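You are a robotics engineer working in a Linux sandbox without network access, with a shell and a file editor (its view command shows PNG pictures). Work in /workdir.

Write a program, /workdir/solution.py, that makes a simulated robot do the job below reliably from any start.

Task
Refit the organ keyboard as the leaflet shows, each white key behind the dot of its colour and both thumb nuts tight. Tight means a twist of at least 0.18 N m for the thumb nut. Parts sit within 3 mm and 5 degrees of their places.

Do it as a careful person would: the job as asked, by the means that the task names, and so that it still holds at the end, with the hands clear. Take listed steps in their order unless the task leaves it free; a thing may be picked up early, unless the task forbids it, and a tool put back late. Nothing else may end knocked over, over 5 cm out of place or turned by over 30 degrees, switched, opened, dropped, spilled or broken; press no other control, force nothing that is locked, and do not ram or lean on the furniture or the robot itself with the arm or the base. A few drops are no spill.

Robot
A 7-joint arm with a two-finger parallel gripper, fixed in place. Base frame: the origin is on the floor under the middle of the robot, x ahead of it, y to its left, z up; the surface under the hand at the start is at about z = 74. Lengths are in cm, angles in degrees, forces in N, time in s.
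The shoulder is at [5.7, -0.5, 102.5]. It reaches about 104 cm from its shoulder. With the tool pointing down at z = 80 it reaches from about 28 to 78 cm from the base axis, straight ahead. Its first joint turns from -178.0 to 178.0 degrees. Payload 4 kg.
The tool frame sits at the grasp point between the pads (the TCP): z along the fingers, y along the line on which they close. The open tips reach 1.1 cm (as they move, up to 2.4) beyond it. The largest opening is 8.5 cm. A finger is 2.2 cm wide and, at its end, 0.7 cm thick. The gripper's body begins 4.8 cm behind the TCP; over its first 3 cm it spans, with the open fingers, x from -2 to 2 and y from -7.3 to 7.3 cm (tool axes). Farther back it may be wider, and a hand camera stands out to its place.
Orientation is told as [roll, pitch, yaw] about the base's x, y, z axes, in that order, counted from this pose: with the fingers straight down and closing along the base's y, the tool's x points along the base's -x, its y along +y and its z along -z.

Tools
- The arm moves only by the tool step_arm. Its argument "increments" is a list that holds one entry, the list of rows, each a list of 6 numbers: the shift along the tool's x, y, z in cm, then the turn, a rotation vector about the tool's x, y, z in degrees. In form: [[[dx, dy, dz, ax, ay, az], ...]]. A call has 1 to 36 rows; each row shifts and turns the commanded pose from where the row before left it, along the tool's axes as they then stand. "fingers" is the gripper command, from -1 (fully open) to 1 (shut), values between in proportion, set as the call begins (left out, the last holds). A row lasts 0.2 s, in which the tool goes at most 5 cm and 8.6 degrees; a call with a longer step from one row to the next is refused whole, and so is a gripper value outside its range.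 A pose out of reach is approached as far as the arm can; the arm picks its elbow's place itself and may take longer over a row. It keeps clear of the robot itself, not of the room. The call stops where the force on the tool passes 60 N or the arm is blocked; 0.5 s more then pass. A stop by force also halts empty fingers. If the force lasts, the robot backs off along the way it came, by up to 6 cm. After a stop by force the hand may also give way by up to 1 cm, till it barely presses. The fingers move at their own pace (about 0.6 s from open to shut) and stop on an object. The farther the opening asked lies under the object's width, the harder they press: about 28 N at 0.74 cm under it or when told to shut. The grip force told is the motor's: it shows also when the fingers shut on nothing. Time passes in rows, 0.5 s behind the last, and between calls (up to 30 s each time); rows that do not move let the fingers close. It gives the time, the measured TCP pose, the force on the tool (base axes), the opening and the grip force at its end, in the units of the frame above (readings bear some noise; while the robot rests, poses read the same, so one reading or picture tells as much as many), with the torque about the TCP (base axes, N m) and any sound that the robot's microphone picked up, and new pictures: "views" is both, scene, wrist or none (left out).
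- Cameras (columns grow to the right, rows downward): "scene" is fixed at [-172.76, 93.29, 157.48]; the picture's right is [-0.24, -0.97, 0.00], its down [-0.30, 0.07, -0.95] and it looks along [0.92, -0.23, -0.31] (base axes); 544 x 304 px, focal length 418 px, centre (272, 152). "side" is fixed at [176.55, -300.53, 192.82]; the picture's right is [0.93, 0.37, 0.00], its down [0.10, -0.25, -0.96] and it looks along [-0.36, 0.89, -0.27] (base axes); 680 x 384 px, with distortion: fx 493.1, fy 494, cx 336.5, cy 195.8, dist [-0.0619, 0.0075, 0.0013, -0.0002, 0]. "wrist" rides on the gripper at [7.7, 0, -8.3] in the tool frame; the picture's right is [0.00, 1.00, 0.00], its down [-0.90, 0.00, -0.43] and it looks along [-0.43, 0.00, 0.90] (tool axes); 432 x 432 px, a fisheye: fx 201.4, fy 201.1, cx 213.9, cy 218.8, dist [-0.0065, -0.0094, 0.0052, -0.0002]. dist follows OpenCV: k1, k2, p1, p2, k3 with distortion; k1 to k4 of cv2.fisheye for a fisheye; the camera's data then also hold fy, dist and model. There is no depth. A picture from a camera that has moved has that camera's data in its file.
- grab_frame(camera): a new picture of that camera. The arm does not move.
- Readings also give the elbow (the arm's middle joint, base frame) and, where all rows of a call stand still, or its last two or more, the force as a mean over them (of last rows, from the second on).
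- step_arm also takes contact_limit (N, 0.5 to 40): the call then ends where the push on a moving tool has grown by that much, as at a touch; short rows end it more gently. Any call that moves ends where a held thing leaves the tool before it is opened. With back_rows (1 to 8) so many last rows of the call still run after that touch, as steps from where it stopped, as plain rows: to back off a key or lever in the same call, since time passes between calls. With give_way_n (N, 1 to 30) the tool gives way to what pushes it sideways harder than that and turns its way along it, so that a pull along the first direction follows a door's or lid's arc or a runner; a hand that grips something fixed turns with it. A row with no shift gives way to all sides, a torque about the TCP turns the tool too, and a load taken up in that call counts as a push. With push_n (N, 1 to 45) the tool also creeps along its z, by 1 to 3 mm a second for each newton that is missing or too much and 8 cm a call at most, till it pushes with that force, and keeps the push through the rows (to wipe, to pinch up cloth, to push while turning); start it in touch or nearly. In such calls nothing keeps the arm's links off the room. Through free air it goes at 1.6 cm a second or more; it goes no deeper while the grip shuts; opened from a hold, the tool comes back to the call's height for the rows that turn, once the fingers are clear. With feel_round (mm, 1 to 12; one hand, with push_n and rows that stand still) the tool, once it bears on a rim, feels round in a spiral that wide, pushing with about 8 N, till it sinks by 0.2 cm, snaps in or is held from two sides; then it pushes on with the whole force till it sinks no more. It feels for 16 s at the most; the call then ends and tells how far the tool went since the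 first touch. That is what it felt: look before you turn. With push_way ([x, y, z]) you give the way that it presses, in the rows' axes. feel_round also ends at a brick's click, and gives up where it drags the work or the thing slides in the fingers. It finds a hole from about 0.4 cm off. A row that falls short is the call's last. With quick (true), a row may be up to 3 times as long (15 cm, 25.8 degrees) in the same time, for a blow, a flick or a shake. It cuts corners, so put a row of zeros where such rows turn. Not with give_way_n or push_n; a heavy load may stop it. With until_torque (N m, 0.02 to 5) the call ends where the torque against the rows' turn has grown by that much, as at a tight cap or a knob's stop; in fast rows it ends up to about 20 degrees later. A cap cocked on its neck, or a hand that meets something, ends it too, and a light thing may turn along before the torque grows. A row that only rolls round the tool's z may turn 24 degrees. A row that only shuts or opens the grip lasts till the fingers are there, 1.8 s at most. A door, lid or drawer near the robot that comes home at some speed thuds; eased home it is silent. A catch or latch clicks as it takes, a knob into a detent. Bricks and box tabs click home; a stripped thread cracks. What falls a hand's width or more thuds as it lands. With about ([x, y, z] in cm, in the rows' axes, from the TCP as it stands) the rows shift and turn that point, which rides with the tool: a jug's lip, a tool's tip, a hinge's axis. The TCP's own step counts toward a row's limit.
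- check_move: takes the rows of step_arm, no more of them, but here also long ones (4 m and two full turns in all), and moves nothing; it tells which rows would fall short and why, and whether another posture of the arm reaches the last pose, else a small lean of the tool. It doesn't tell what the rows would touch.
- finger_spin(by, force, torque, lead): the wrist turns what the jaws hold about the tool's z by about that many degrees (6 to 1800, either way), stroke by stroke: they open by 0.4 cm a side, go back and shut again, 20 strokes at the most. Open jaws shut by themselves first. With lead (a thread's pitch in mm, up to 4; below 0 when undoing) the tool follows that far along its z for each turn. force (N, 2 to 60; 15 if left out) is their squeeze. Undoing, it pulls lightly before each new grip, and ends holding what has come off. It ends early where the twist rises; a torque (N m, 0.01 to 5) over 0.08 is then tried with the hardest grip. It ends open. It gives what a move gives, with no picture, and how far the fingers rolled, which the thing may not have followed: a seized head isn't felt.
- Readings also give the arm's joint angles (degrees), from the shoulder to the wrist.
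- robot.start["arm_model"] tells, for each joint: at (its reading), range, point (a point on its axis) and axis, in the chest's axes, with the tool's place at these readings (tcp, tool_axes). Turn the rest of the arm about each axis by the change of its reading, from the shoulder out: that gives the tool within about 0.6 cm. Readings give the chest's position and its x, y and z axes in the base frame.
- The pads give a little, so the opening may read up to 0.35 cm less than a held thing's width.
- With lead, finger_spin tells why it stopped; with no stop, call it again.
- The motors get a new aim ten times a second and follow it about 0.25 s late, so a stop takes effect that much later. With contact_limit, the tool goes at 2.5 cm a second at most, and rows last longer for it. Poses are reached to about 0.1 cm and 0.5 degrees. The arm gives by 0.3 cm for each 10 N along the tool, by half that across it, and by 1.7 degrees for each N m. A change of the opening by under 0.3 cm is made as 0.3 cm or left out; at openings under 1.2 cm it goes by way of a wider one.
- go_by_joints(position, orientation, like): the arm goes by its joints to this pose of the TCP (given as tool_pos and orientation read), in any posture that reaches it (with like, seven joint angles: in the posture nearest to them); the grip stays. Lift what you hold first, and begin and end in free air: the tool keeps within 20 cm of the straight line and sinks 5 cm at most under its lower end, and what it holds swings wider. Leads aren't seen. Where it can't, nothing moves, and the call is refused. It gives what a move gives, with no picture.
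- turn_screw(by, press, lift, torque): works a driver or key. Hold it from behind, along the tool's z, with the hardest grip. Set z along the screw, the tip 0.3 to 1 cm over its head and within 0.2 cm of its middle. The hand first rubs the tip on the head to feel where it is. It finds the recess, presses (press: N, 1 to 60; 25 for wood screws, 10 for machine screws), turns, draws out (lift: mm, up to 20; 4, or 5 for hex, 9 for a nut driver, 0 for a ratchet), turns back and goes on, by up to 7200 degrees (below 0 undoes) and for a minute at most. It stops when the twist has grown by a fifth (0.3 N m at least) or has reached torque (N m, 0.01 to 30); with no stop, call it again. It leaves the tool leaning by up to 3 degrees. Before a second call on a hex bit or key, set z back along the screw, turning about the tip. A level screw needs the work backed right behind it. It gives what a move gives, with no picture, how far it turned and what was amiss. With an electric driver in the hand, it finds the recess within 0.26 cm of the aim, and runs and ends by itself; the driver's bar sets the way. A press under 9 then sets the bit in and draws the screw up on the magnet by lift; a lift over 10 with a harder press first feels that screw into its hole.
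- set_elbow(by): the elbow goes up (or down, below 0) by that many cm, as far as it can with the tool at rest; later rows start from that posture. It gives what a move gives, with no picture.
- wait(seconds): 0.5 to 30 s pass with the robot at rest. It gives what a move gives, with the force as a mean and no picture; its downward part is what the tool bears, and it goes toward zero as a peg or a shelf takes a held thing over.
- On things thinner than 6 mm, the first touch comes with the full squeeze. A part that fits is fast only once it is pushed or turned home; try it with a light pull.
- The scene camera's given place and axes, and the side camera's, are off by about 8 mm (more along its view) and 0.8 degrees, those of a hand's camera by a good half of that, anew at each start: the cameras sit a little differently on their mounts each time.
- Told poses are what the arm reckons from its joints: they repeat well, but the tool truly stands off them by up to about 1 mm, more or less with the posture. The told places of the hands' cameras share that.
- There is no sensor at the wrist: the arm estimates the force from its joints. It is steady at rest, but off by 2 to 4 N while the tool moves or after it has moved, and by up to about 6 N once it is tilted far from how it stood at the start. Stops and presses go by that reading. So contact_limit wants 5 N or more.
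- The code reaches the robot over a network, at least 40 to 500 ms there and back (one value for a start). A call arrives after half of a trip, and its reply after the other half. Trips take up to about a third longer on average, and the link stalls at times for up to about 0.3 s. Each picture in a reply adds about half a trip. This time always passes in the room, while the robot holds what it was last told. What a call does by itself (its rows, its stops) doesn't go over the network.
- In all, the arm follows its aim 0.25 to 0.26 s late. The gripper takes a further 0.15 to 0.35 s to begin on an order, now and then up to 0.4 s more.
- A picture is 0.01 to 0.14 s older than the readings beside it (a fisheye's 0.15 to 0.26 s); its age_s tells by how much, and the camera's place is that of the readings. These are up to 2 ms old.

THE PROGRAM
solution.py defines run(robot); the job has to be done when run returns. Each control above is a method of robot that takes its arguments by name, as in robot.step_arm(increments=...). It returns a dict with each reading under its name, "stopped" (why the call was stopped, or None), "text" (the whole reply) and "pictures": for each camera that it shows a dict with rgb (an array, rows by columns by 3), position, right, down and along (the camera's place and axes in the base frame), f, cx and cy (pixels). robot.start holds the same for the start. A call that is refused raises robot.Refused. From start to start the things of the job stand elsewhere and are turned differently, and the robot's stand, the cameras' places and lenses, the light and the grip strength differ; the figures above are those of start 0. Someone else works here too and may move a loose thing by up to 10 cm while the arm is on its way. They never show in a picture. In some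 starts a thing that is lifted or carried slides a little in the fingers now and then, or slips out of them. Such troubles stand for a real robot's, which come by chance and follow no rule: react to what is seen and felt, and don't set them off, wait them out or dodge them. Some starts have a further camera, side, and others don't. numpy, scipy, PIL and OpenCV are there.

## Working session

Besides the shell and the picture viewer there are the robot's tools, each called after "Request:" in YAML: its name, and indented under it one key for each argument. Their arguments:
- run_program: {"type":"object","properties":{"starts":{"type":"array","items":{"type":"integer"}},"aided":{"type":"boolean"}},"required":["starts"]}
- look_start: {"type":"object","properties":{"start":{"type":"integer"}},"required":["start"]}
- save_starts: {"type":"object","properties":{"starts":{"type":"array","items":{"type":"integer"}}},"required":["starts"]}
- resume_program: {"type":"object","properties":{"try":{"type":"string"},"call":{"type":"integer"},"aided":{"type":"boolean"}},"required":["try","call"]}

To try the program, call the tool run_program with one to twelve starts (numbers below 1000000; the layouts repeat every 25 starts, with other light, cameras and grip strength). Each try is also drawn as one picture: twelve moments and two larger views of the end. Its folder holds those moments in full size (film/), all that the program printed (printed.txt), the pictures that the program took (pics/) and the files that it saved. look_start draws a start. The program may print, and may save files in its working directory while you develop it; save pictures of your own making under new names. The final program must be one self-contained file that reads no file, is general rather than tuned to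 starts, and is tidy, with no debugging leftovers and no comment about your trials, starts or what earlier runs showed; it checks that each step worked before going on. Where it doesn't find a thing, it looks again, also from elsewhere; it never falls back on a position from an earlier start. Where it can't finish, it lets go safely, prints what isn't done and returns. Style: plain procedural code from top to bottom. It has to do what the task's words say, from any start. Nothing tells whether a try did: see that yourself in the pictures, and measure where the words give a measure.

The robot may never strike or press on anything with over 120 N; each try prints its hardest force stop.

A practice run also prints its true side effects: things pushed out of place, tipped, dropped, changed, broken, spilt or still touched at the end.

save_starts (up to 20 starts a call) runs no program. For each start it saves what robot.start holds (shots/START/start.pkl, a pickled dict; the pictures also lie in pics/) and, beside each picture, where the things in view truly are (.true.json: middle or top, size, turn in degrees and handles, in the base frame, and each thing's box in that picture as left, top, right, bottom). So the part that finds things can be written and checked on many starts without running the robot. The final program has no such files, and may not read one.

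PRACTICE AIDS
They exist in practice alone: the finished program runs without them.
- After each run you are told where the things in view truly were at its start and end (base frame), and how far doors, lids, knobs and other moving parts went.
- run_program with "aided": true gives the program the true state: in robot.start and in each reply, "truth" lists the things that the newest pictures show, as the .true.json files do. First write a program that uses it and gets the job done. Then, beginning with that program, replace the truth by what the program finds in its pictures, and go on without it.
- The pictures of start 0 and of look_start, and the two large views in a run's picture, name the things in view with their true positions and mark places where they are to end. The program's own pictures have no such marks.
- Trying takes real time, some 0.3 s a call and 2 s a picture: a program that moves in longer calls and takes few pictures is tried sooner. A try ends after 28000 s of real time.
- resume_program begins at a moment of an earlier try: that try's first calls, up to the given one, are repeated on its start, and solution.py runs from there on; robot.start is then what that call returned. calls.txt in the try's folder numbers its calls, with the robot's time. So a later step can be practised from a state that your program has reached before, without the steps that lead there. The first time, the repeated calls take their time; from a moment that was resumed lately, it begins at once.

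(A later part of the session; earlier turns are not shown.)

```bash
cd /workdir && cat src/c_detect.py src/d_motion.py
```

```text
# ---------------------------------------------------------------- finding things on the table

CELL = 0.25                                       # of the table maps
ON_TABLE = (1.0, 1.0, 0.1, 0.3, 0.3, 6.0)         # how well a thing's pose is known before it is fitted


def grid(centre, half, z):
    x, y = np.meshgrid(*[np.arange(-round(half / CELL), round(half / CELL) + 1) * CELL] * 2)
    return np.stack([centre[0] + x, centre[1] + y, np.full_like(x, z)], -1)


def covered(things, view, places):
    """Where, on a grid, shapes lie on the sight line."""
    hit = np.zeros(places[::2, ::2].shape[:2], bool)
    for form, pose in things:
        hit |= blocked(form, pose, view["camera"][:3, 3], places[::2, ::2], 9.0)
    return hit.repeat(2, 0).repeat(2, 1)[:len(places), :len(places)]


def colour_maps(view, places):
    """The picture as a map seen from above: where it shows table, white, black, brass and other things."""
    pixels = project(view, places)
    seen = in_picture(view, pixels, 3) & ~covered([(view["hand"], view["tool"])], view, places)
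    rgb = cv2.GaussianBlur(colours_at(view, pixels), (0, 0), 0.5) + 4
    red, green, blue = np.moveaxis(rgb, -1, 0)
    greenish = seen & (green > 1.03 * red) & (green > 1.1 * blue) & (green > 70)
    maps = {"places": places[..., :2], "seen": seen, "table": greenish}
    if greenish.sum() * CELL ** 2 < 100:
        return maps
    table_red, table_green, table_blue = np.median(rgb[greenish], 0)
    tint = np.log(red / green) - np.log(table_red / table_green)
    maps["table"] = table = seen & (tint < 0.45 * np.log(table_green / table_red)) & (green > 0.42 * table_green)
    around = cv2.blur(np.float32(blue * table), (41, 41)) + 0.01 * table_blue
    around /= cv2.blur(np.float32(table), (41, 41)) + 0.01
    maps["white"] = seen & ~table & (blue > 0.95 * around) & (red < 1.6 * blue)
    maps["black"] = (seen & ~table & (red < 1.5 * green)) * np.clip(1.4 - rgb.max(-1) / table_green, 0.3, 1)
    maps["brass"] = seen & (red > 1.05 * green) & (red < 1.9 * green) & (green > 1.6 * blue) & (red > 0.5 * table_green)
    maps["other"] = seen & ~table
    return maps


def table_map(view, table_z):
    eye = view["camera"][:3, 3]
    return colour_maps(view, grid(eye, min(1.3 * (eye[2] - table_z), 42), table_z + KEY_HEIGHT))


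def patches(maps, name, width, length, margin, most):
    """Places and turns at which a patch of this colour and size lies surrounded by table, each with a score."""
    if name not in maps or not maps[name].any():
        return []
    n = len(maps[name])
    size = cv2.getOptimalDFTSize(n + int((length / 2 + 2 * margin) / CELL))
    x, y = np.meshgrid(*[np.float32(np.fft.fftfreq(size) * size * CELL)] * 2)
    own, table, seen = (fft.rfft2(np.float32(maps[k]), (size, size)) for k in (name, "table", "seen"))
    best, turn = np.zeros((n, n)), np.zeros((n, n))

    def part_of(spectrum, region):
        kernel = fft.rfft2(np.float32(region / region.sum()))
        part, whole = (fft.irfft2(s * kernel, (size, size))[:n, :n] for s in (spectrum, seen))
        return part / np.maximum(whole, 0.8)

    for yaw in [0] if width == length else range(0, 180, 4):
        c, s = np.float32([np.cos(np.radians(yaw)), np.sin(np.radians(yaw))])
        beyond = np.maximum(abs(c * x + s * y) - width / 2, abs(c * y - s * x) - length / 2)
        score = part_of(own, beyond <= 0) * part_of(table, (beyond > margin) & (beyond <= 2 * margin))
        turn[score > best] = yaw
        best = np.maximum(best, score)
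    found = []
    while len(found) < most and best.max() > 0.4:
        peak = np.unravel_index(best.argmax(), best.shape)
        c, s = np.cos(np.radians(turn[peak])), np.sin(np.radians(turn[peak]))
        x, y = np.moveaxis(maps["places"] - maps["places"][peak], -1, 0)
        found.append((*maps["places"][peak], turn[peak], best[peak]))
        best[(abs(c * x + s * y) < width / 2 + 1.2) & (abs(c * y - s * x) < 0.6 * length + 1)] = 0
    return found


def hue_misses(colours, white):
    """How unlike each of the eight dot colours a colour is."""
    own = np.log((np.asarray(colours) + 25) / (np.asarray(white) + 25))
    known = np.log((DOT_RGB + 25) / 280)
    own, known = own - own.mean(-1, keepdims=True), known - known.mean(-1, keepdims=True)
    size = np.log((np.linalg.norm(own, axis=-1, keepdims=True) + 0.05) / (np.linalg.norm(known, axis=-1) + 0.05))
    return np.linalg.norm(unit(own)[..., None, :] - unit(known), axis=-1) + 0.25 * abs(size)


def dot_misses(view, pose):
    """The same for the dot on a white key; a dot that glare has bleached can only be the pink one."""
    ring = project(view, apply(pose, circle(0, -7.55, KEY_HEIGHT, 0.6)))
    if not in_picture(view, ring, 3).all():
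        return np.full(8, 9.0)
    dot = np.median(colours_at(view, ring), 0)
    white = np.median(colours_at(view, project(view, apply(pose, circle(0, -5.6, KEY_HEIGHT, 0.4)))), 0)
    if np.ptp(dot / white) < 0.12:
        return np.r_[np.full(7, 9.0), 0.5]
    return hue_misses(dot, white)


def dots_match(view, pose):
    """The number of colours that show where this pose of the bed puts its dots, or those of its keys."""
    rows = ((DOT_Y, DOT_Z), (PIN_Y - WHITE_HOLE_Y - 7.55, FELT_Z + KEY_HEIGHT))
    pixels = project(view, apply(pose, [[[(i - 3.5) * PITCH, y, z] for i in range(8)] for y, z in rows]))
    misses = np.diagonal(hue_misses(colours_at(view, pixels), [255, 245, 230]), axis1=1, axis2=2)
    return int((in_picture(view, pixels) & (misses < 0.45)).any(0)[2:].sum())


def settle(view, form, start, others=()):
    """Fit a thing that lies on the table, from a rough pose."""
    pose, _ = fit([view], form, start, ON_TABLE, others, (7, 5, 3))
    return fit([view], form, frame(*pose[:2, 3], start[2, 3], yaw_of(pose)), ON_TABLE, others, (3, 2, 1.5))


def white_at(view, starts):
    """Which white key lies at about one of these poses: its name, its pose and a merit."""
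    best = (None, None, -9.0)
    for start in starts:
        pose, _ = fit([view], WHITES[1], start, ON_TABLE, (), (7, 5, 3))
        misses = np.min([dot_misses(view, pose @ frame(x)) for x in (-0.45, 0, 0.45)], 0)
        for i in np.argsort(misses)[:4]:
            if misses[i] < 1.0:
                place, share = settle(view, WHITES[i], start @ frame(-shank_x(i)))
                miss = dot_misses(view, place)[i]
                if miss < 0.8 and share > 0.65 and share - 0.3 * miss > best[2]:
                    best = COLOURS[i], place, share - 0.3 * miss
    return best


def black_at(view, starts):
    """The black key at about one of these poses; its merit tells how sure its direction is."""
    nudges = [frame(x, y) for x in (-0.3, 0.3) for y in (-0.5, 0.5)]
    fits = [max((settle(view, BLACK, start @ nudge) for nudge in nudges), key=lambda f: f[1]) for start in starts]
    (_, lesser), (pose, share) = sorted(fits, key=lambda f: f[1])
    return "black" if share > 0.72 else None, pose, share + 3 * min(share - lesser, 0.15) - 0.45


def rail_holes(view, pose):
    """Whether both of the rail's holes are in view and darker than the bar beside them."""
    points = apply(pose, [[[0, side * y, RAIL_HEIGHT] for side in (-1, 1)] for y in (STUD_X, STUD_X - 1.2)])
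    pixels = project(view, points)
    holes, bar = colours_at(view, pixels).sum(-1)
    hidden = blocked(view["hand"], view["tool"], view["camera"][:3, 3], points)
    return in_picture(view, pixels).all() and not hidden.any() and (holes < 0.85 * bar).all()


def both_ways(patch, table_z):
    return [frame(*patch[:2], table_z, patch[2] + turn) for turn in (0, 180)]


def merit_of(view, pose, share):
    """Of two sightings that fit equally well, the nearer counts for more."""
    return share - 0.006 * np.linalg.norm(pose[:3, 3] - view["camera"][:3, 3])


def beds_in(view, table_z, form):
    """Where a view shows the key bed, as (pose, merit)."""
    starts = [start for patch in patches(table_map(view, table_z), "other", 25.2, 20.7, 1.5, 2) for start in both_ways(patch, table_z)]
    fits = [settle(view, form, settle(view, form, start)[0]) for start in starts]
    return [(pose, merit_of(view, pose, share)) for pose, share in fits if share > 0.45 and dots_match(view, pose) >= 4]


def parts_in(view, table_z):
    """The parts that a view shows lying upright on the table, as (name, pose, merit)."""
    maps = table_map(view, table_z)
    found = [white_at(view, both_ways(patch, table_z)) for patch in patches(maps, "white", 1.2, 17.9, 0.8, 12)]
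    found += [black_at(view, both_ways(patch, table_z)) for patch in patches(maps, "black", 1.1, 13.2, 1.2, 7)]
    for patch in patches(maps, "other", 1.4, 24.8, 0.7, 6):
        pose, share = settle(view, RAIL, both_ways(patch, table_z)[0])
        if share > 0.75 and rail_holes(view, pose):
            found.append(("rail", pose, share))
    for patch in patches(maps, "brass", 2.0, 2.0, 1.0, 4):
        pose, share = settle(view, NUT, both_ways(patch, table_z)[0])
        if share > 0.55:
            found.append(("nut", pose, share))
    return [(name, pose, merit_of(view, pose, share)) for name, pose, share in found if name]
# ---------------------------------------------------------------- moving the arm

STILL = [0.0] * 6
CLEARANCE = 10.5                         # the empty hand's TCP over the table on the way
OVER_TABLE, OVER_BED, OVER_STUDS = 3.5, 6.0, 7.2    # the same for the underside of a carried part
arm = {}                                 # the robot and what its last reply told
room = {}                                # what has been found out about the table


class Trouble(Exception):
    """A step of the job that could not be done."""


def note(reply):
    """Keep what a reply tells about the arm; poses are brought in line with the camera's told place."""
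    reading = TOOL_DOWN.copy()
    reading[:3, :3] = Rotation.from_euler("xyz", reply["orientation"], degrees=True).as_matrix() @ reading[:3, :3]
    reading[:3, 3] = reply["tool_pos"]
    arm.update(opening=reply["grip_width"], joints=reply["joint angles"], force=np.array(reply["ft_force"]))
    if "wrist" in (reply.get("pictures") or {}):
        arm["view"] = make_view(reply["pictures"]["wrist"], arm["opening"], arm["correction"])
        arm["bias"] = inverse(reading) @ arm["view"]["tool"]
    arm["pose"] = reading @ arm["bias"]
    return reply


def step(rows, **options):
    rows = [[float(v) for v in row] for row in rows]
    return note(arm["robot"].step_arm(increments=[rows], **options))


def look():
    """A picture taken at rest."""
    step([STILL] * 2, views="wrist")
    return arm["view"]


def set_fingers(opening):
    step([STILL] * 4, fingers=float(np.clip(1 - 2 * opening / 8.5, -1, 1)))


def eased(steps):
    """Fractions of the way for a move of this many full-speed rows, begun and ended gently."""
    n = int(np.ceil(steps)) + 3
    speed = np.minimum(np.minimum(np.arange(1, n + 1), np.arange(n, 0, -1)), 4)
    return np.cumsum(speed) / speed.sum()


def follow(poses, **options):
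    """Take the tool through these poses; tells whether it arrived."""
    for first in range(0, len(poses), 36):
        part = poses[first:first + 36]
        reply = step([untwist(inverse(a) @ b) for a, b in zip([arm["pose"]] + part, part)], **options)
        miss = untwist(inverse(arm["pose"]) @ part[-1])
        if reply["stopped"] or np.linalg.norm(miss[:3]) > 0.8 or np.linalg.norm(miss[3:]) > 3:
            return False
    return True


def move(goal, pace=2.5, **options):
    """Go straight to a pose nearby, by `pace` cm a row."""
    start = arm["pose"]
    way = untwist(inverse(start) @ goal)
    steps = max(np.linalg.norm(way[:3]) / pace, np.linalg.norm(way[3:]) / 6)
    return follow([start @ twist(share * way) for share in eased(steps)], **options)


def polar(pose):
    """A tool pose as bearing, distance from the arm's axis, height, wrist roll and two leans."""
    x, y = pose[:2, 3] - ARM_AXIS
    bearing = np.degrees(np.arctan2(y, x))
    local = frame(yaw=-bearing) @ pose @ TOOL_DOWN
    lean = np.degrees(np.arccos(np.clip(local[2, 2], -1, 1))) * unit(np.cross([0, 0, 1], local[:3, 2]))
    roll = yaw_of(twist([0, 0, 0, *-lean]) @ local) - 180
    return np.array([bearing, np.hypot(x, y), pose[2, 3], wrap(roll), lean[0], lean[1]])


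def from_polar(bearing, distance, height, roll, lean_x=0.0, lean_y=0.0):
    return (frame(*ARM_AXIS, 0, bearing) @ twist([distance, 0, height, lean_x, lean_y, 0])
            @ frame(yaw=roll + 180) @ TOOL_DOWN)


def swing(here, there, level=None):
    """Go from one polar pose to another in a straight line, which bends only to keep off the arm's foot.

    `level`, if given, sets the height of each pose on the way.
    """
    shares = np.linspace(0, 1, 41)[:, None]
    ends = [from_polar(*p)[:2, 3] - ARM_AXIS for p in (here, there)]
    x, y = (ends[0] + shares * (ends[1] - ends[0])).T
    path = here + shares * (there - here)
    path[:, 0] = np.degrees(np.arctan2(y, x))
    path[:, 1] = np.maximum(np.hypot(x, y), min(here[1], there[1], 34))
    if level:
        path = np.array([level(p) for p in path])
    poses = [from_polar(*p) for p in path]
    ways = np.array([untwist(inverse(a) @ b) for a, b in zip(poses, poses[1:])])
    pace = 4.0 if arm["held"] is None else 3.0
    rows = np.r_[0, np.cumsum(np.maximum(np.linalg.norm(ways[:, :3], axis=1) / pace, np.linalg.norm(ways[:, 3:], axis=1) / 7.5))]
    if rows[-1] < 0.1:
        return True
    return follow([from_polar(*[np.interp(share * rows[-1], rows, column) for column in path.T]) for share in eased(rows[-1])])


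def in_lane(point, beyond=0.0):
    """A polar pose drawn in, where it lies farther out, to the line along the table through the bed."""
    place = from_polar(*point)[:2, 3]
    outward, depth = room["lane"]
    place -= outward * max(place @ outward - depth - beyond, 0)
    return np.r_[polar(frame(*place))[:2], point[2:4], 0, 0]


def gap_to(thing, points):
    """How far points lie, seen from above, outside a thing's outline."""
    label, pose = thing[:2]
    return np.linalg.norm(np.clip(abs(apply(inverse(pose), points)[..., :2]) - HALF_SIZES[label], 0, None), axis=-1)


def spine(label):
    """Points along the middle of a part's underside."""
    return np.linspace(-1, 1, 9)[:, None] * [0, HALF_SIZES[label][1], 0]


def carry_height(tool):
    """The height of the TCP at which the held part passes low over the things beneath it."""
    part = tool @ arm["held"]
    things = [("bed", room["bed"], OVER_BED)] + [("nut", room["bed"] @ seat, OVER_STUDS) for seat in NUT_SEATS]
    needed = [thing[2] - 0.7 * max(gap_to(thing, apply(part, spine(arm["part"]))).min() - 1.5, 0) for thing in things]
    return room["table_z"] + max(OVER_TABLE, *needed) + tool[2, 3] - apply(part, corners_of(FORMS[arm["part"]]))[:, 2].min()


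def travel(goal, clearance=CLEARANCE):
    """Rise, go over to the goal and sink to it; tells whether the tool came close.

    Long ways and turns are made in the lane, clear of the leaflet behind the bed.
    A held part is carried low and is turned away from the bed.
    """
    here, there = polar(arm["pose"]), polar(goal)
    here[3] = arm["joints"][6] + wrap(here[3] - arm["joints"][6])
    short_way = here[3] + wrap(there[3] - here[3])
    if abs(short_way) < (195 if there[1] < 60 else 176) or abs(short_way - here[3]) < 8:
        there[3] = short_way
    height = max(room["table_z"] + clearance, here[2], there[2])

    def level(point):
        return np.r_[point[:2], height if arm["held"] is None else carry_height(from_polar(*point)), point[3:]]

    legs, turning = [here, there], abs(there[3] - here[3]) > 25
    if turning or abs(there[0] - here[0]) > 10:
        legs[1:1] = [in_lane(p) for p in legs]
    if turning and arm["held"] is not None:
        far, near = sorted(legs[1:3], key=lambda p: -gap_to(("bed", room["bed"]), from_polar(*p)[:3, 3]))
        legs.insert(2, np.r_[far[:3], np.clip(near[3], -165, 165), 0, 0])
    if swing(here, level(here)) and all(swing(a, b, level) for a, b in zip(legs, legs[1:])):
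        swing(level(there), there)
    miss = untwist(inverse(arm["pose"]) @ goal)
    return np.linalg.norm(miss[:3]) < 8 and np.linalg.norm(miss[3:]) < 15


def straighten_arm():
    """Bring the elbow back up where turns of the wrist have swung it aside."""
    if abs(arm["joints"][2]) > 35:
        note(arm["robot"].set_elbow(by=15.0))


def begin(robot):
    arm.update(robot=robot, correction=np.eye(4), bias=np.eye(4), held=None)
    room.update(table_z=TABLE_Z, lane=(np.zeros(2), 0.0), bed=None, bed_seen=True, loose=[], astray={}, fitted=[])
    note(robot.start)
```

```bash
cd /workdir && cat src/e_survey.py src/f_stray.py
```

```text
# ---------------------------------------------------------------- getting to know the table

OVER_HEAD = frame(yaw=90) @ TOOL_DOWN             # jaws across a part, the camera over its front
MAP_HALF = 110
ON_PLACE = (0.5, 0.5, 0.04, 0.1, 0.1, 1.5)        # how well the bed's pose is known before it is fitted


def table_beyond(view, bearing, side):
    """Whether the table goes on to this side of a bearing."""
    maps = table_map(view, room["table_z"])
    x, y = np.moveaxis(maps["places"] - ARM_AXIS, -1, 0)
    beyond = (side * (np.degrees(np.arctan2(y, x)) - bearing) > 8) & (np.hypot(x, y) < 75)
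    return (maps["table"] & beyond).sum() * CELL ** 2 > 150


def sweep(distance, roll):
    """Pictures of the whole table from high above."""
    views, first = [], polar(arm["pose"])[0]
    set_fingers(8.5)
    for side in (1, -1):
        for bearing in np.arange(first + 9 * side, 130 * side, 18 * side):
            travel(from_polar(bearing, distance, room["table_z"] + 24, roll), 24)
            views.append(look())
            if not table_beyond(views[-1], bearing + 0.11 * roll, side):
                break
    return views


def list_parts(views):
    """Make the list of the loose parts anew, each from the view that shows it best."""
    found = []
    for view in views:
        view["camera"] = view["told"] @ arm["correction"]
        found += parts_in(view, room["table_z"])
    room["loose"] = []
    for name, pose, merit in sorted(found, key=lambda thing: -thing[2]):
        clash = any(gap_to(other, pose[:3, 3]) < 0.6 for other in room["loose"] + [("bed", room["bed"])])
        twin = name not in ("black", "nut") and any(other[0] == name for other in room["loose"])
        if not clash and not twin:
            room["loose"].append((name, pose, merit))


def set_lane():
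    """The line along the table through the bed, from the way the parts are spread out."""
    places = np.array([thing[1][:2, 3] for thing in room["loose"]] + [room["bed"][:2, 3]])
    outward = np.linalg.svd(places - places.mean(0))[2][-1] if len(places) > 8 else unit(places[-1] - ARM_AXIS)
    outward *= np.sign(outward @ (places[-1] - ARM_AXIS))
    room["lane"] = outward, outward @ places[-1]


def map_table(views):
    """Map, in squares of 1 cm, how far each place lies from the table's rim and from anything big on it."""
    free = np.zeros((2 * MAP_HALF + 1,) * 2, np.uint8)
    for view in views:
        maps = table_map(view, room["table_z"])
        free[squares(maps["places"][maps["table"]])] = 1
    room["margin"] = cv2.distanceTransform(cv2.morphologyEx(free, cv2.MORPH_CLOSE, np.ones((5, 5))), cv2.DIST_L2, 5)


def squares(points):
    return tuple(np.clip(np.round(points[..., k]).astype(int), -MAP_HALF, MAP_HALF) + MAP_HALF for k in (0, 1))


def is_fitted(seat):
    return any(np.allclose(seat, place) for _, place in room["fitted"])


def fitted_parts():
    return [(FORMS[name], room["bed"] @ seat) for name, seat in room["fitted"]]


def keyboard():
    """The bed with the parts fitted so far, whose dots stand in for the edges that they hide."""
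    parts = [placed(FORMS[name], seat) for name, seat in room["fitted"]]
    return shape(BED["solids"] + [s for part in parts for s in part["solids"]], BED["edges"],
                 *[spots(part) for part, (name, _) in zip(parts, room["fitted"]) if name in COLOURS])


def measure_bed(view, held=()):
    """Bring the bed's pose up to date from a view; tells whether it was found where it had been."""
    start = frame(*room["bed"][:2, 3], room["table_z"], yaw_of(room["bed"]))
    pose, share = fit([view], keyboard(), start, ON_PLACE, held)
    room["bed_seen"] = share > 0.5
    if room["bed_seen"]:
        room["bed"] = pose
    return room["bed_seen"]


def find_bed():
    """Look for the bed over its last place, if there is one, and then all over the table."""
    for attempt in range(3):
        if room["bed"] is not None and attempt == 0:
            bearing, distance = polar(room["bed"])[:2]
            travel(from_polar(bearing - 4, min(distance, 55), room["table_z"] + 24, 90), 24)
            views = [look()]
        else:
            views = sweep(45 + 3 * attempt, 90 if attempt != 1 else -90)
        beds = [bed for view in views for bed in beds_in(view, room["table_z"], keyboard())]
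        if beds:
            room.update(bed=max(beds, key=lambda bed: bed[1])[0], bed_seen=True)
            return views
    raise Trouble("the key bed was not found")


def touch_bed():
    """Measure the table's height by a light touch of the fingertips on the floor of the bed."""
    set_fingers(0)
    spot = room["bed"] @ frame(0, 2.1, BASE_Z + TIP)
    spot = from_polar(*polar(spot)[:3], polar(arm["pose"])[3])
    travel(raised(spot, 6), 9)
    move(raised(spot, 1.0), contact_limit=6.0)
    touched = not move(raised(spot, -1.5), pace=0.15, contact_limit=6.0)
    if touched:
        room["table_z"] = look()["tool"][2, 3] - TIP - BASE_Z
    move(raised(spot, 7))
    set_fingers(8.5)
    return touched


def calibrate():
    """Find how the camera truly sits on the hand, from views of the bed; tells whether they agreed."""
    sights = []
    for sideways, height, roll in ((0, 16, 130), (7, 12, 90), (-7, 12, 140), (0, 12, 20), (-7, 12, -90), (7, 12, -140)):
        bearing, distance = polar(room["bed"])[:2]
        travel(from_polar(bearing + np.degrees(sideways / distance), distance, room["table_z"] + height, roll), 12)
        view = look()
        pose, _ = fit([view], BED, room["bed"], (1, 1, 1, 1, 1, 2), (), (12, 9, 6, 4, 3))
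        pose, share = fit([view], BED, pose, (1, 1, 1, 1, 1, 2))
        if share > 0.6:
            sights.append((view["told"], inverse(view["camera"]) @ pose))
            room["bed"] = frame(*pose[:2, 3], room["table_z"], yaw_of(pose))
    if len(sights) < 5:
        return False

    def misses(guess):
        bed = frame(guess[6], guess[7], room["table_z"], guess[8])
        return np.concatenate([untwist(inverse(bed) @ told @ twist(guess[:6]) @ seen) / [1, 1, 1, 5, 5, 3] for told, seen in sights])

    def solve():
        best = least_squares(misses, np.r_[np.zeros(6), room["bed"][:2, 3], yaw_of(room["bed"])])
        if abs(best.fun).max() > 0.2:
            return False
        arm["correction"] = twist(best.x[:6])
        room["bed"] = frame(best.x[6], best.x[7], room["table_z"], best.x[8])
        return True

    return solve() and touch_bed() and solve()


def survey():
    """Find the bed, calibrate the camera on it and list the loose parts."""
    views = find_bed()
    for _ in range(4):
        if calibrate():
            list_parts(views)
            set_lane()
            map_table(views)
            return
        find_bed()
    raise Trouble("the hand camera could not be calibrated")
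# ---------------------------------------------------------------- finding a part that has slipped or been moved

ANYHOW = (1.0, 1.0, 1.0, 8.0, 12.0, 6.0)          # how well such a part's pose is known before it is fitted
LOOKS = dict(dict.fromkeys(COLOURS, ("white", 1.2, 17.9, 0.8)), rail=("white", 1.3, 24.8, 0.7),
             black=("black", 1.1, 13.2, 1.0), nut=("brass", 1.8, 1.8, 0.9))     # colour, width, length, margin


def known_parts():
    return [(name, room["bed"] @ seat) for name, seat in room["fitted"]] + [thing[:2] for thing in room["loose"]]


def odd_patches(views, name, centre):
    """Poses of patches round a place that have a part's colour and size and that no known part accounts for."""
    colour, *size = LOOKS[name]
    alike = [(FORMS[label], pose) for label, pose in known_parts() if LOOKS[kind(label)][0] == colour]
    if name == "black":
        alike += [(BLACK, room["bed"] @ seat) for seat in BLACK_SEATS]
    found = []
    for height in (1.2, 2.5, 3.8, 5.1):
        places = grid(centre, 27, room["table_z"] + height)
        own, around, count = np.zeros((3,) + places.shape[:2])
        for view in views:
            maps = colour_maps(view, places)
            if colour in maps:
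                known = covered(alike, view, places)
                own += maps[colour] * np.where(known, 0.38, 1)
                around += maps["seen"] * np.maximum(1 - maps[colour], known)
                count += maps["seen"]
        maps = {"places": places[..., :2], "seen": count > 0, colour: own / np.maximum(count, 1), "table": around / np.maximum(count, 1)}
        found += [(score, frame(x, y, room["table_z"] + height - 1.2, yaw)) for x, y, yaw, score in patches(maps, colour, *size, 3)]
    return [pose for _, pose in sorted(found, key=lambda patch: -patch[0])[:6]]


def core(label):
    """Points well inside a part, along its length."""
    lines = []
    for s in FORMS[label]["solids"]:
        low, high = (extreme(np.vstack([s["bottom"], s["top"]]), 0) for extreme in (np.min, np.max))
        lines.append([[(low[0] + high[0]) / 2, y, (low[2] + high[2]) / 2] for y in np.arange(low[1] + 0.4, high[1] - 0.2, 0.6)] or [(low + high) / 2])
    return np.vstack(lines)


def fit_stray(views, label, start, others=()):
    """Fit a part that may lie anyhow; its merit also falls as the views show less of it."""
    pose, _ = fit(views, FORMS[label], start, np.array(ANYHOW), (), (7, 5, 3))
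    pose, share = fit(views, FORMS[label], pose, np.array(ANYHOW) / 2, others, (3, 2, 1.5))
    points = apply(pose, core(label))
    shown = np.mean([in_picture(view, project(view, points)) & ~blocked(view["hand"], view["tool"], view["camera"][:3, 3], points)
                     for view in views])
    return label, pose, share * min(0.2 + shown, 1)


def plausible(views, label, pose):
    """Whether a part can lie like this: on the table or on something, inside nothing, a white key with the right dot."""
    things, points = known_parts() + [("bed", room["bed"])], apply(pose, core(label))
    buried = np.any([blocked(FORMS[other], place, apply(pose, [0, 0, 0]) + [0, 0, 500], points + [0, 0, 0.15]) for other, place in things], 0)
    lowest = apply(pose, corners_of(FORMS[label]))[:, 2].min() - room["table_z"]
    propped = min(gap_to(thing, points).min() for thing in things) < 1.5 or room["margin"][squares(points)].min() < 1
    if label in COLOURS and min(dot_misses(view, pose)[COLOURS.index(label)] for view in views) > 0.8:
        return False
    return buried.mean() < 0.25 and -0.4 < lowest < (5.5 if propped else 0.4) and tilt_of(pose) < (55 if propped or label == "nut" else 12)


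def stray_in(views, name, near):
    """The part of this kind that lies round a place in any way, as (label, pose, merit), or None."""
    starts = [(name, raised(near, dz)) for dz in (0, 0.7)]
    starts += [(name, room["bed"] @ raised(seat, 0.6)) for seat in BLACK_SEATS if name == "black" and not is_fitted(seat)]
    for patch in odd_patches(views, name, near[:3, 3]):
        for label in [label for label in FORMS if kind(label) == name]:
            turns = {"nut facing left": range(0, 360, 45)}.get(label, (0,) if name in ("nut", "rail") else (0, 180))
            starts += [(label, patch @ frame(yaw=turn) @ frame(-GRIPS[label][0])) for turn in turns]
    rough = [fit_stray(views, *start) for start in starts]
    rough.sort(key=lambda thing: -thing[2] - 0.3 * plausible(views, *thing[:2]))
    nudges = [frame()] + [twist(way * np.array(six)) for way in (-1, 1) for six in ([0, 0.9, 0, 0, 0, 0], [0, 0, 0.6, 0, 0, 0], [-0.4, 0, 0, 0, 30, 0])]
    close = [fit_stray(views, label, pose @ nudge, [(keyboard(), room["bed"])]) for label, pose, _ in rough[:5] for nudge in nudges]
    close = [thing for thing in close if thing[2] > 0.55 and plausible(views, *thing[:2])]
    return max(close, key=lambda thing: thing[2], default=None)


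def find_stray(name, near):
    """Look from three sides for a part round a place, and put it at the head of the list of loose parts."""
    set_fingers(8.5)
    bearing, distance = in_lane(np.r_[polar(near)[:2], 0, 0, 0, 0], 10)[:2]
    views = []
    for roll in np.array([140, 20, -100]) * (1 if arm["joints"][6] > 0 else -1):
        travel(from_polar(bearing, np.clip(distance, 36, 62), room["table_z"] + 15, roll), 15)
        views.append(look())
    found = stray_in(views, name, near)
    if found:
        room["loose"].append((*found[:2], 2.0))


def whereabouts(name):
    """The label and pose of a loose part of this kind; the table is searched again if none is listed."""
    def listed():
        return [thing for thing in room["loose"] if kind(thing[0]) == name]

    if name in room["astray"]:
        find_stray(name, room["astray"].pop(name))
    outward, _ = room["lane"]
    for distance, roll, aside in ((50, -90, 6), (42, 90, -6)):
        if not listed():
            list_parts(sweep(min(distance, polar(room["bed"])[1]), roll))
        for along in (0, 20, 40, -20, -40):
            if not listed():
                find_stray(name, frame(*(along * outward[::-1] * [-1, 1] + aside * outward)) @ room["bed"])
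    if not listed():
        raise Trouble(f"no loose {name} part was found")
    return max(listed(), key=lambda thing: thing[2])[:2]
```

```bash
cd /workdir && cat src/g_handle.py src/h_fit.py src/i_run.py
```

```text
# ---------------------------------------------------------------- picking up and putting down

REACH, HAND_LENGTH = 68.5, 31.0                   # with the tool down; from the wrist to the TCP
IN_HAND = (0.1, 1.0, 0.3, 4.0, 0.4, 0.6)          # how well a held part's pose is known before it is fitted


def middle_of(form):
    """The lowest and highest coordinates of those solids of a shape that cross its middle."""
    corners = corners_of({"solids": [s for s in form["solids"] if s["top"][:, 1].min() < 0 < s["top"][:, 1].max()]})
    return corners.min(0), corners.max(0)


def middle_grip(form):
    low, high = middle_of(form)
    return (low[0] + high[0]) / 2, -0.6 if high[1] > 2 else 0, low[2] + 0.25, high[0] - low[0]


# Where the fingertips hold a part, and its width there. Keys that go in beside a cheek or
# another key's shank leave no room for a finger; they are held by their upper part.
GRIPS = {label: middle_grip(form) for label, form in FORMS.items()}
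GRIPS.update({name: (shank_x(i), -0.3, 0.75 if i in (0, 3, 7) else 0.25, SHANKS[i]) for i, name in enumerate(COLOURS)})
GRIPS.update(black=(0, -0.7, 0.95, 1.1), rail=(0, 0, 0.25, 1.6), nut=(0, 0, 0.5, 2.6))


def usual_hold(label):
    """A part's pose in the tool frame when it is held as intended."""
    return inverse(frame(*GRIPS[label][:3]) @ OVER_HEAD @ frame(z=-tip_at(GRIPS[label][3])))


def between_pads(label, held):
    """The nearest pose in the tool frame that the flat pads allow: slid or tipped between them."""
    return usual_hold(label) @ twist(untwist(inverse(usual_hold(label)) @ held) * [0, 1, 1, 1, 0, 0])


def levelled(pose):
    return frame(*pose[:2, 3], room["table_z"], yaw_of(pose))


def lies_flat(pose):
    return pose[2, 3] - room["table_z"] < 0.45 and tilt_of(pose) < 8


def forget(pose):
    room["loose"] = [thing for thing in room["loose"] if np.linalg.norm(thing[1][:3, 3] - pose[:3, 3]) > 0.01]


def look_alikes(label, pose):
    """The poses in which a part would look the same."""
    turns = {"rail": (0, 180), "nut": range(0, 360, 15), "nut overturned": range(0, 360, 15)}.get(label, (0,))
    return [pose @ frame(yaw=turn) for turn in turns]


def choose_grip(label, pose):
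    """The part's pose, the fingertips' frame in it and the jaws' play, for a grip that leaves the fingers room.

    The usual grip comes first; then come less play, another place along the part and less depth.
    """
    x, y, z, width = GRIPS[label]
    things = [(FORMS[other], place) for other, place in known_parts()] + [(BED, room["bed"]), (PINS, room["bed"])]

    def cost(option):
        turned, shift, lift, play = option
        roll = abs(polar(turned @ OVER_HEAD)[3])
        return 0.3 * abs(shift) + 2 * lift + 0.4 * (play < 1) + abs(roll - 140) / 500 + 0.3 * (roll > 165)

    shifts = [shift for shift in range(-5, 6) if abs(shift) < 0.62 * HALF_SIZES[label][1]]
    options = [(turned, shift, lift, play) for turned in look_alikes(label, pose) for shift in shifts
               for lift in (0, 0.3, 0.6, 0.85) for play in (1.5, 0.7)]
    for turned, shift, lift, play in sorted(options, key=cost):
        grip = frame(x, y + shift, z + lift)
        above = apply(turned @ grip, [0, 0, 500])
        soles = [[side * (width + play) / 2 + side * out, along, up] for side in (-1, 1) for along in np.linspace(-1.2, 1.2, 9)
                 for out, up in ((-0.1, -0.1), (0.3, -0.1), (0.75, -0.1), (1.1, 0.5), (1.45, 0.5), (2.5, 2.0))]
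        soles = apply(turned @ grip, soles)
        if (blocked(FORMS[label], turned, above, apply(turned @ grip, [[0, 0, 0.3]])).all()
                and not any(blocked(form, place, above, soles).any() for form, place in things + [(FORMS[label], turned)])):
            return turned, grip @ OVER_HEAD, play
    return pose, frame(x, y, z) @ OVER_HEAD, 0.7


def grasp_pose(tips, width):
    """The tool's pose for fingertips at this pose; it leans where they lie beyond the reach of an upright hand."""
    tips = polar(tips)
    tips[4:] *= min(1, 25 / (np.linalg.norm(tips[4:]) + 1e-9))
    if tips[1] > 62:
        tips[3] = np.clip(tips[3], -172, 172)
    if tips[1] > REACH:
        tips[2] -= 0.3
        tips[4:] = 0, -np.degrees(np.arcsin(min((tips[1] - REACH) / HAND_LENGTH, 0.55)))
    soles = apply(from_polar(*tips), [[x, y * (width / 2 + 1.4), 0] for x in (-1.1, 1.1) for y in (-1, 1)])
    tips[2] += max(room["table_z"] + 0.15 - soles[:, 2].min(), 0)
    return from_polar(*tips) @ frame(z=-tip_at(width))


def still_held():
    """Whether the fingers are still kept apart by the part; if not, it is to be looked for round this place."""
    if arm["held"] is not None and abs(arm["opening"] - arm["width"]) > 0.45:
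        room["astray"][kind(arm["part"])] = arm["pose"] @ arm["held"]
        arm["held"] = None
    return arm["held"] is not None


def measure_held(view, first=False, low=False):
    """Bring the held part's pose in the tool frame up to date; tells whether it is upright and was made out.

    A black key or a nut shows too little of its height, which is taken from the grasp instead.
    Of a black key that is `low` over its slot, only the tail can be followed.
    """
    name, arm["held_seen"] = arm["part"], False
    if not still_held() or name != kind(name):
        return False
    form, spread = FORMS[name], IN_HAND
    slips = [(0, 0), (0.7, 0), (-0.7, 0), (0, 6), (0, -6), (1.6, 0), (-1.6, 0), (0, 14), (0, -14)]
    if name == "black":
        spread = (0.1, 1.0, 0.002, 4, 0.1, 0.3) if first else (0.002, 0.002 if low else 1.0, 0.002, 4, 0.01, 0.01)
        form, slips = BLACK_TAIL if low else BLACK, [slip for slip in slips if slip[0] == 0 or not low]
    if name == "nut":
        spread, slips = (0.1, 1.0, 0.002, 0.01, 0.01, 0.01), slips[:3]
    last = view["tool"] @ (between_pads(name, arm["held"]) if first else arm["held"])
    best = fit([view], form, last, spread, (), (2, 1.5, 1.5)) if name == "black" and not first else (last, 0.0)
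    for slide, tip in slips:
        if best[1] > 0.78:
            break
        pose, _ = fit([view], form, last @ twist([0, slide, 0, tip, 0, 0]), spread, (), (7, 5, 3))
        if first or name != "black":
            pose = view["tool"] @ between_pads(name, inverse(view["tool"]) @ pose)
        best = max(best, fit([view], form, pose, spread, (), (3, 2, 1.5, 1.5)), key=lambda f: f[1])
    if best[1] > 0.5:
        arm.update(held=inverse(view["tool"]) @ best[0], held_seen=True)
    return arm["held_seen"]


def well_held():
    """Whether the part sits in the fingers closely enough to what was intended to be fitted."""
    if arm["held"] is None or not arm["held_seen"]:
        return False
    name = arm["part"]
    _, slide, rise, tip = untwist(inverse(usual_hold(name)) @ arm["held"])[:4]
    sag = 0.5 if GRIPS[name][2] < 0.3 else 0.25
    return abs(slide) < (0.2 if name == "nut" else 1.2) and -sag < rise < 0.25 and abs(tip) < 6


def holding(pose):
    """The tool's pose that brings the held part to this pose."""
    return pose @ inverse(arm["held"])


def close_look(label, pose):
    """The pose of a part right under the hand, or None if it does not lie there as listed.

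    A part that proves to lie the other way round is listed anew.
    """
    view, others = look(), [] if lies_flat(pose) else [(keyboard(), room["bed"])]
    rival = {"black": "black", "nut": "nut overturned", "nut overturned": "nut"}.get(label)
    spread = (1.0, 1.0, 0.02, 0.06, 0.06, 0.01 if rival and kind(label) == "nut" else 6.0)
    seen, share = fit([view], FORMS[label], pose, spread, others, (6, 4, 3, 2, 1.5))
    if rival:
        turned, better = fit([view], FORMS[rival], seen @ frame(yaw=180), spread, others, (6, 4, 3, 2, 1.5))
        if better > max(share + 0.03, 0.6):
            del room["astray"][kind(label)]
            room["loose"].append((rival, turned, 2.0))
            return None
    return seen if share > (0.6 if label == kind(label) and not others else 0.45) else None


def grasp(label, pose, grip, width, play):
    """Close the fingers on a part and lift it a little; tells whether it came."""
    room["astray"][kind(label)] = pose
    set_fingers(width + play)
    if not travel(raised(grasp_pose(pose @ grip, width), 7)):
        return False
    straighten_arm()
    for _ in range(3):
        move(raised(grasp_pose(pose @ grip, width), 2.8), contact_limit=8.0)
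        seen = close_look(label, pose)
        if seen is None:
            return False
        shift, pose = np.linalg.norm(seen[:2, 3] - pose[:2, 3]), frame(z=pose[2, 3] - seen[2, 3]) @ seen
        if shift < 0.4:
            break
    goal = grasp_pose(pose @ grip, width)
    move(goal @ frame(z=-2.0))
    move(goal, pace=0.4, contact_limit=8.0)
    if arm["pose"][2, 3] < goal[2, 3] + 0.3:
        set_fingers(0)
        if abs(arm["opening"] - width) < 0.45:
            del room["astray"][kind(label)]
            arm.update(held=inverse(arm["pose"]) @ pose, part=label, width=width)
        else:
            set_fingers(width + play)
    move(raised(arm["pose"], 3.0), pace=1.0)
    return still_held()


def pick_up(label, pose):
    """Take a listed part into the fingers and see how it sits there; tells whether it came."""
    forget(pose)
    pose, grip, play = choose_grip(label, levelled(pose) if label == kind(label) and lies_flat(pose) else pose)
    if grasp(label, pose, grip, GRIPS[label][3], play):
        measure_held(look(), first=True)
    return still_held()


def can_turn(label, pose):
    """Whether a part that has rolled over lies where the hand has the room and the reach to turn it."""
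    face = levelled(pose) @ frame(yaw=0 if "right" in label else 180)
    _, distance, _, roll = polar(face @ frame(yaw=180) @ TOOL_DOWN)[:4]
    behind = apply(face, [[-back, y, 0] for back in range(0, 30, 3) for y in spine(label)[::4, 1]])
    return lies_flat(pose) and 48 < distance < 60 and 15 < abs(roll) < 80 and gap_to(("bed", room["bed"]), behind).min() > 3


def free_spot(label):
    """The best free place nearby on which to lay the held part."""
    bearing, _, _, roll = polar(arm["pose"])[:4]
    ways = np.array([(b, d, r) for b in polar(room["bed"])[0] + np.arange(-48, 49, 3) for d in range(42, 61, 3) for r in range(-150, 151, 15)])
    spots = np.array([frame(*ARM_AXIS + d * np.array([np.cos(np.radians(b)), np.sin(np.radians(b))]), room["table_z"], b + r + 90)
                      for b, d, r in ways])
    points = np.vstack([spine(label), [[x, y, 0] for x in (-2.2, 2.2) for y in (-1.5, 1)]])
    points = np.einsum("nij,kj->nki", spots[:, :3, :3], points) + spots[:, None, :3, 3]
    gaps = np.min([gap_to(thing, points).min(1) for thing in room["loose"] + [("bed", room["bed"])]], 0)
    gaps = np.minimum(gaps, room["margin"][squares(points)].min(1) - 2)
    merits = np.minimum(gaps, 2.5) + 0.1 * np.minimum(gaps, 6) - abs(ways[:, 0] - bearing) / 60 - abs(ways[:, 2] - roll) / 300
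    ranked = spots[np.argsort(-merits)]
    return next((spot for spot in ranked if label == kind(label) or can_turn(label, spot)), ranked[0])


def lay_down(goal):
    """Lower the tool from over this pose till the held part or the hand touches the table, and open the fingers."""
    move(raised(goal, 1.0), contact_limit=8.0)
    move(raised(goal, -0.3), pace=0.2, contact_limit=6.0)
    room["astray"][kind(arm["part"])] = arm["pose"] @ arm["held"]
    arm["held"] = None
    set_fingers(arm["width"] + 1.2)


def put_down():
    """Lay the held part on a free spot, to take it anew."""
    label, spot = arm["part"], free_spot(arm["part"])
    travel(holding(raised(spot, OVER_TABLE)))
    seen = measure_held(look())
    if still_held():
        lay_down(holding(spot))
        move(arm["pose"] @ frame(z=-4.0))
        if seen:
            room["loose"].append((label, levelled(room["astray"].pop(label)), 2.0))


def turn_over(label, pose):
    """Turn a part by a quarter about its length, towards upright.

    The hand can lean far only with the jaws closing along that axis, which a nut and a black
    key's raised part allow. Other parts are leant by their top till they fall over.
    """
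    side, name = 1 if "right" in label else -1, kind(label)
    along = inverse(pose) @ levelled(pose)
    jaws = frame(yaw=90 + 90 * side) @ TOOL_DOWN
    if name == "nut":
        grip, width, angle = along @ twist([*((-0.85, 0, 0.7) if "left" in label else (-0.3, 0, 0.4)), 0, -12, 0]) @ jaws, 2.6, 82
    elif label.startswith("black facing"):
        grip, width, angle = along @ frame(1.3 * side, -3.0, 0.2) @ jaws, 6.85, 70
    else:
        grip, width, angle = frame(*GRIPS[label][:2], middle_of(FORMS[label])[1][2] - 0.6) @ OVER_HEAD, GRIPS[label][3], 55
    if grasp(label, pose, grip, width, 1.4):
        pivot = levelled(pose)
        goal = pivot @ twist([0, 0, 0, 0, -side * angle, 0]) @ inverse(pivot) @ raised(arm["pose"], -3.0)
        corners = np.vstack([apply(goal @ arm["held"], corners_of(FORMS[label])), apply(goal, corners_of(hand_shape(width))) + [0, 0, 0.3]])
        goal, upright = raised(goal, room["table_z"] - corners[:, 2].min()), raised(arm["pose"], 5)
        move(raised(goal, 3.0))
        if still_held():
            lay_down(goal)
            move(frame(*(-3.5 * goal[:2, 2]), 2.5 if angle > 60 else 0.1) @ arm["pose"], pace=0.8)
        move(upright)
# ---------------------------------------------------------------- fitting the parts

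# Heights over the seat: where a part is first looked at, where it is lined up, down to where it is
# then lowered, and under which both its ends must be to show that it has caught its pins or studs.
HEIGHTS = {name: (3.6, 1.5, 0.5 - GRIPS[name][2], 0.8) for name in COLOURS}
HEIGHTS.update(black=(3.6, 1.5, -0.15, 0.6), rail=(3.6, 2.7, 1.7, 2.0), nut=(2.8, 1.7, 0.3, 0.9))
NUDGES = [(0, 0), (0, 0), (0, 0.12), (0, -0.12), (0.1, 0), (-0.1, 0)]
THREAD = 1.0                                      # pitch in mm
TIGHT, LEAST_TIGHT = 0.26, 0.2                    # N m


def end_misses(name, pose, seat):
    """How far the two ends of a part lie from where a seat in the bed wants them, in the seat's axes."""
    ends = 0.9 * spine(name)[[0, -1]]
    return apply(inverse(room["bed"] @ seat) @ pose, ends) - ends


def easy_seat(name, seat):
    """The same seat, turned as the part allows, to keep the wrist off its limit."""
    def roll(turned):
        return polar(room["bed"] @ turned @ OVER_HEAD)[3]

    if name == "rail":
        return min((seat, seat @ frame(yaw=180)), key=lambda turned: abs(abs(roll(turned)) - 95))
    if name == "nut":
        return seat @ frame(yaw=np.clip(roll(seat), -150, 150) - roll(seat))
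    return seat


def line_up(place, tolerance, low):
    """Steer the held part by sight to a place over the bed; tells whether it is well held and the bed is there."""
    for _ in range(4):
        move(holding(room["bed"] @ place), pace=0.8, contact_limit=10.0)
        view = look()
        if not (measure_held(view, low=low) and well_held()):
            return False
        part = view["tool"] @ arm["held"]
        if not measure_bed(view, [(FORMS[arm["part"]], part)]):
            return False
        if abs(end_misses(arm["part"], part, place)[:, :2]).max() < tolerance:
            break
    return True


def lower_in(name, seat):
    """Carry the held part to its seat and lower it; tells whether it has caught its pins or studs."""
    high, hover, lowest, caught = HEIGHTS[name]
    viewing = seat @ frame(0, -2.0 if name == "black" else 0, high)      # a black key's front shows against the white ones
    if not (travel(holding(room["bed"] @ viewing)) and still_held()):
        return False
    for attempt, nudge in enumerate(NUDGES):
        aim = seat @ frame(*nudge)
        if attempt % 2 == 0 and not line_up(viewing, 0.4, False):
            return False
        if name == "black":
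            move(holding(room["bed"] @ raised(aim, hover + 0.8)), pace=0.8)
        if not (still_held() and line_up(raised(aim, hover), 0.08, True)):
            return False
        move(holding(room["bed"] @ raised(aim, lowest)), pace=0.12, contact_limit=8.0)
        view = look()
        if measure_held(view, low=True) and end_misses(name, view["tool"] @ arm["held"], seat)[:, 2].max() < caught:
            return True
        move(raised(arm["pose"], 1.2 if attempt % 2 == 0 else 2.6), pace=0.6)
        if not still_held():
            return False
    return False


def seated(view, name, seat):
    """Whether a view shows a part lying in its seat."""
    place = room["bed"] @ seat
    others = [(form, pose) for form, pose in fitted_parts() if np.linalg.norm(pose[:3, 3] - place[:3, 3]) > 0.01]
    form, spread, radii, enough = FORMS[name], (0.2, 0.3, 0.5, 3, 0.5, 1), (6, 4, 3, 2, 1.5), 0.5
    if name == "black":
        form, spread, radii = BLACK_TAIL, (0.05, 0.02, 0.5, 0.01, 0.01, 0.01), (2, 1.5, 1.5)
    if name == "rail":
        spread, radii, enough = (0.1, 0.1, 0.005, 0.02, 0.02, 0.3), (3, 2, 1.5), 0.65
    if name == "nut":
        spread = (0.02, 0.02, 0.5, 0.01, 0.01, 0.01)
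    pose, share = fit([view], form, place, spread, others, radii)
    return share > enough and abs(end_misses(name, pose, seat)).max() < 0.3


def back_off(name, seat, opening):
    """Open the fingers no more than there is room for, rise and look; tells whether the part lies in its seat."""
    arm["held"] = None
    set_fingers(opening)
    move(raised(arm["pose"], 2.0), pace=0.6)
    set_fingers(8.5)
    if name in ("black", "nut"):
        travel(raised(room["bed"] @ easy_seat(name, seat) @ frame(*GRIPS[name][:3]) @ OVER_HEAD, 6), 0)
    view = look()
    measure_bed(view, [(FORMS[name], room["bed"] @ seat)])
    return seated(view, name, seat)


def tighten():
    """Spin the nut between the fingers down its stud; tells whether it came to take the twist asked for."""
    arm["held"] = None
    for turn, torque in [(1080, TIGHT)] * 4 + [(180, (TIGHT + LEAST_TIGHT) / 2), (180, LEAST_TIGHT)]:
        stop = note(arm["robot"].finger_spin(by=turn, lead=THREAD, torque=torque))["stopped"] or ""
        if "torque asked" in stop or "nothing" in stop:
            break
    return "torque asked" in stop


def make_fast(name, seat):
    """Finish a part that has caught its pins or studs and let go of it; tells whether it is in place."""
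    if name == "rail":
        move(holding(room["bed"] @ raised(seat, 0.2)), pace=0.15, contact_limit=10.0)
    tight = name != "nut" or tighten()
    return back_off(name, seat, GRIPS[name][3] + (1.5 if name == "nut" else 0.4)) and tight


def lies_in(name, pose, seat):
    """Whether a loose part is in its seat after all; a nut that stands on its stud is tightened there."""
    off = inverse(room["bed"] @ seat) @ pose
    if name != "nut":
        return min(abs(end_misses(name, turned, seat)).max() for turned in look_alikes(name, pose)) < 0.3
    if np.linalg.norm(off[:2, 3]) > 0.3 or off[2, 3] > 0.9 or tilt_of(off) > 12:
        return False
    grip = raised(room["bed"] @ easy_seat(name, seat) @ frame(*GRIPS[name][:3]) @ OVER_HEAD, TIP + max(off[2, 3], 0))
    set_fingers(GRIPS[name][3] + 1.2)
    travel(raised(grip, 2.5))
    move(grip, pace=0.4, contact_limit=8.0)
    tight = tighten()
    return (back_off(name, seat, GRIPS[name][3] + 1.5) or off[2, 3] < 0.3) and tight


def install(name, seat):
    """Fetch a part and fit it; whatever goes wrong, find it again, set it upright and try anew."""
    for _ in range(16):
        if not room["bed_seen"]:
            find_bed()
        label, pose = whereabouts(name)
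        turnable = [turned for turned in look_alikes(label, pose) if label != name and can_turn(label, turned)]
        if label == name and lies_in(name, pose, seat):
            forget(pose)
            return
        if turnable:
            forget(pose)
            turn_over(label, turnable[len(turnable) // 2])
        elif pick_up(label, pose) and well_held() and lower_in(name, easy_seat(name, seat)):
            if make_fast(name, easy_seat(name, seat)):
                return
            room["astray"][name] = room["bed"] @ seat
        if still_held():
            put_down()
    raise Trouble(f"the {name} part could not be fitted")
# ---------------------------------------------------------------- the job

STAGES = [list(zip(COLOURS, WHITE_SEATS)) + [("black", seat) for seat in BLACK_SEATS],
          [("rail", RAIL_SEAT)], [("nut", seat) for seat in NUT_SEATS]]


def inspect(steps):
    """Look the keyboard over from above; returns those of the steps whose parts do not lie in their seats."""
    set_fingers(8.5)
    for x in (-4, 4):
        if steps and travel(room["bed"] @ frame(x, 3, 11) @ OVER_HEAD, 11):
            view = look()
            measure_bed(view)
            steps = [(name, seat) for name, seat in steps if not seated(view, name, seat)]
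    return steps


def do_stage(steps):
    """Fit these parts in their order, then look them over and see to any that is not in place."""
    for name, seat in steps:
        if not is_fitted(seat):
            install(name, seat)
            room["fitted"].append((name, seat))
    for name, seat in inspect(steps):
        room["fitted"] = [part for part in room["fitted"] if part[1] is not seat]
        room["astray"][name] = room["bed"] @ seat
        install(name, seat)
        room["fitted"].append((name, seat))


def clear_hands():
    """Lay down what is held and rise."""
    if still_held():
        put_down()
    set_fingers(min(arm["opening"] + 0.4, 8.5))
    move(raised(arm["pose"], max(room["table_z"] + 20 - arm["pose"][2, 3], 0)))


def run(robot):
    begin(robot)
    try:
        survey()
        for steps in STAGES:
            do_stage(steps)
        print("The keyboard is refitted and both thumb nuts are tight.")
    except (Trouble, robot.Refused) as trouble:
        print(f"Stopped: {trouble}.")
        print("Not fitted:", ", ".join(name for steps in STAGES for name, seat in steps if not is_fitted(seat)))
    clear_hands()
```

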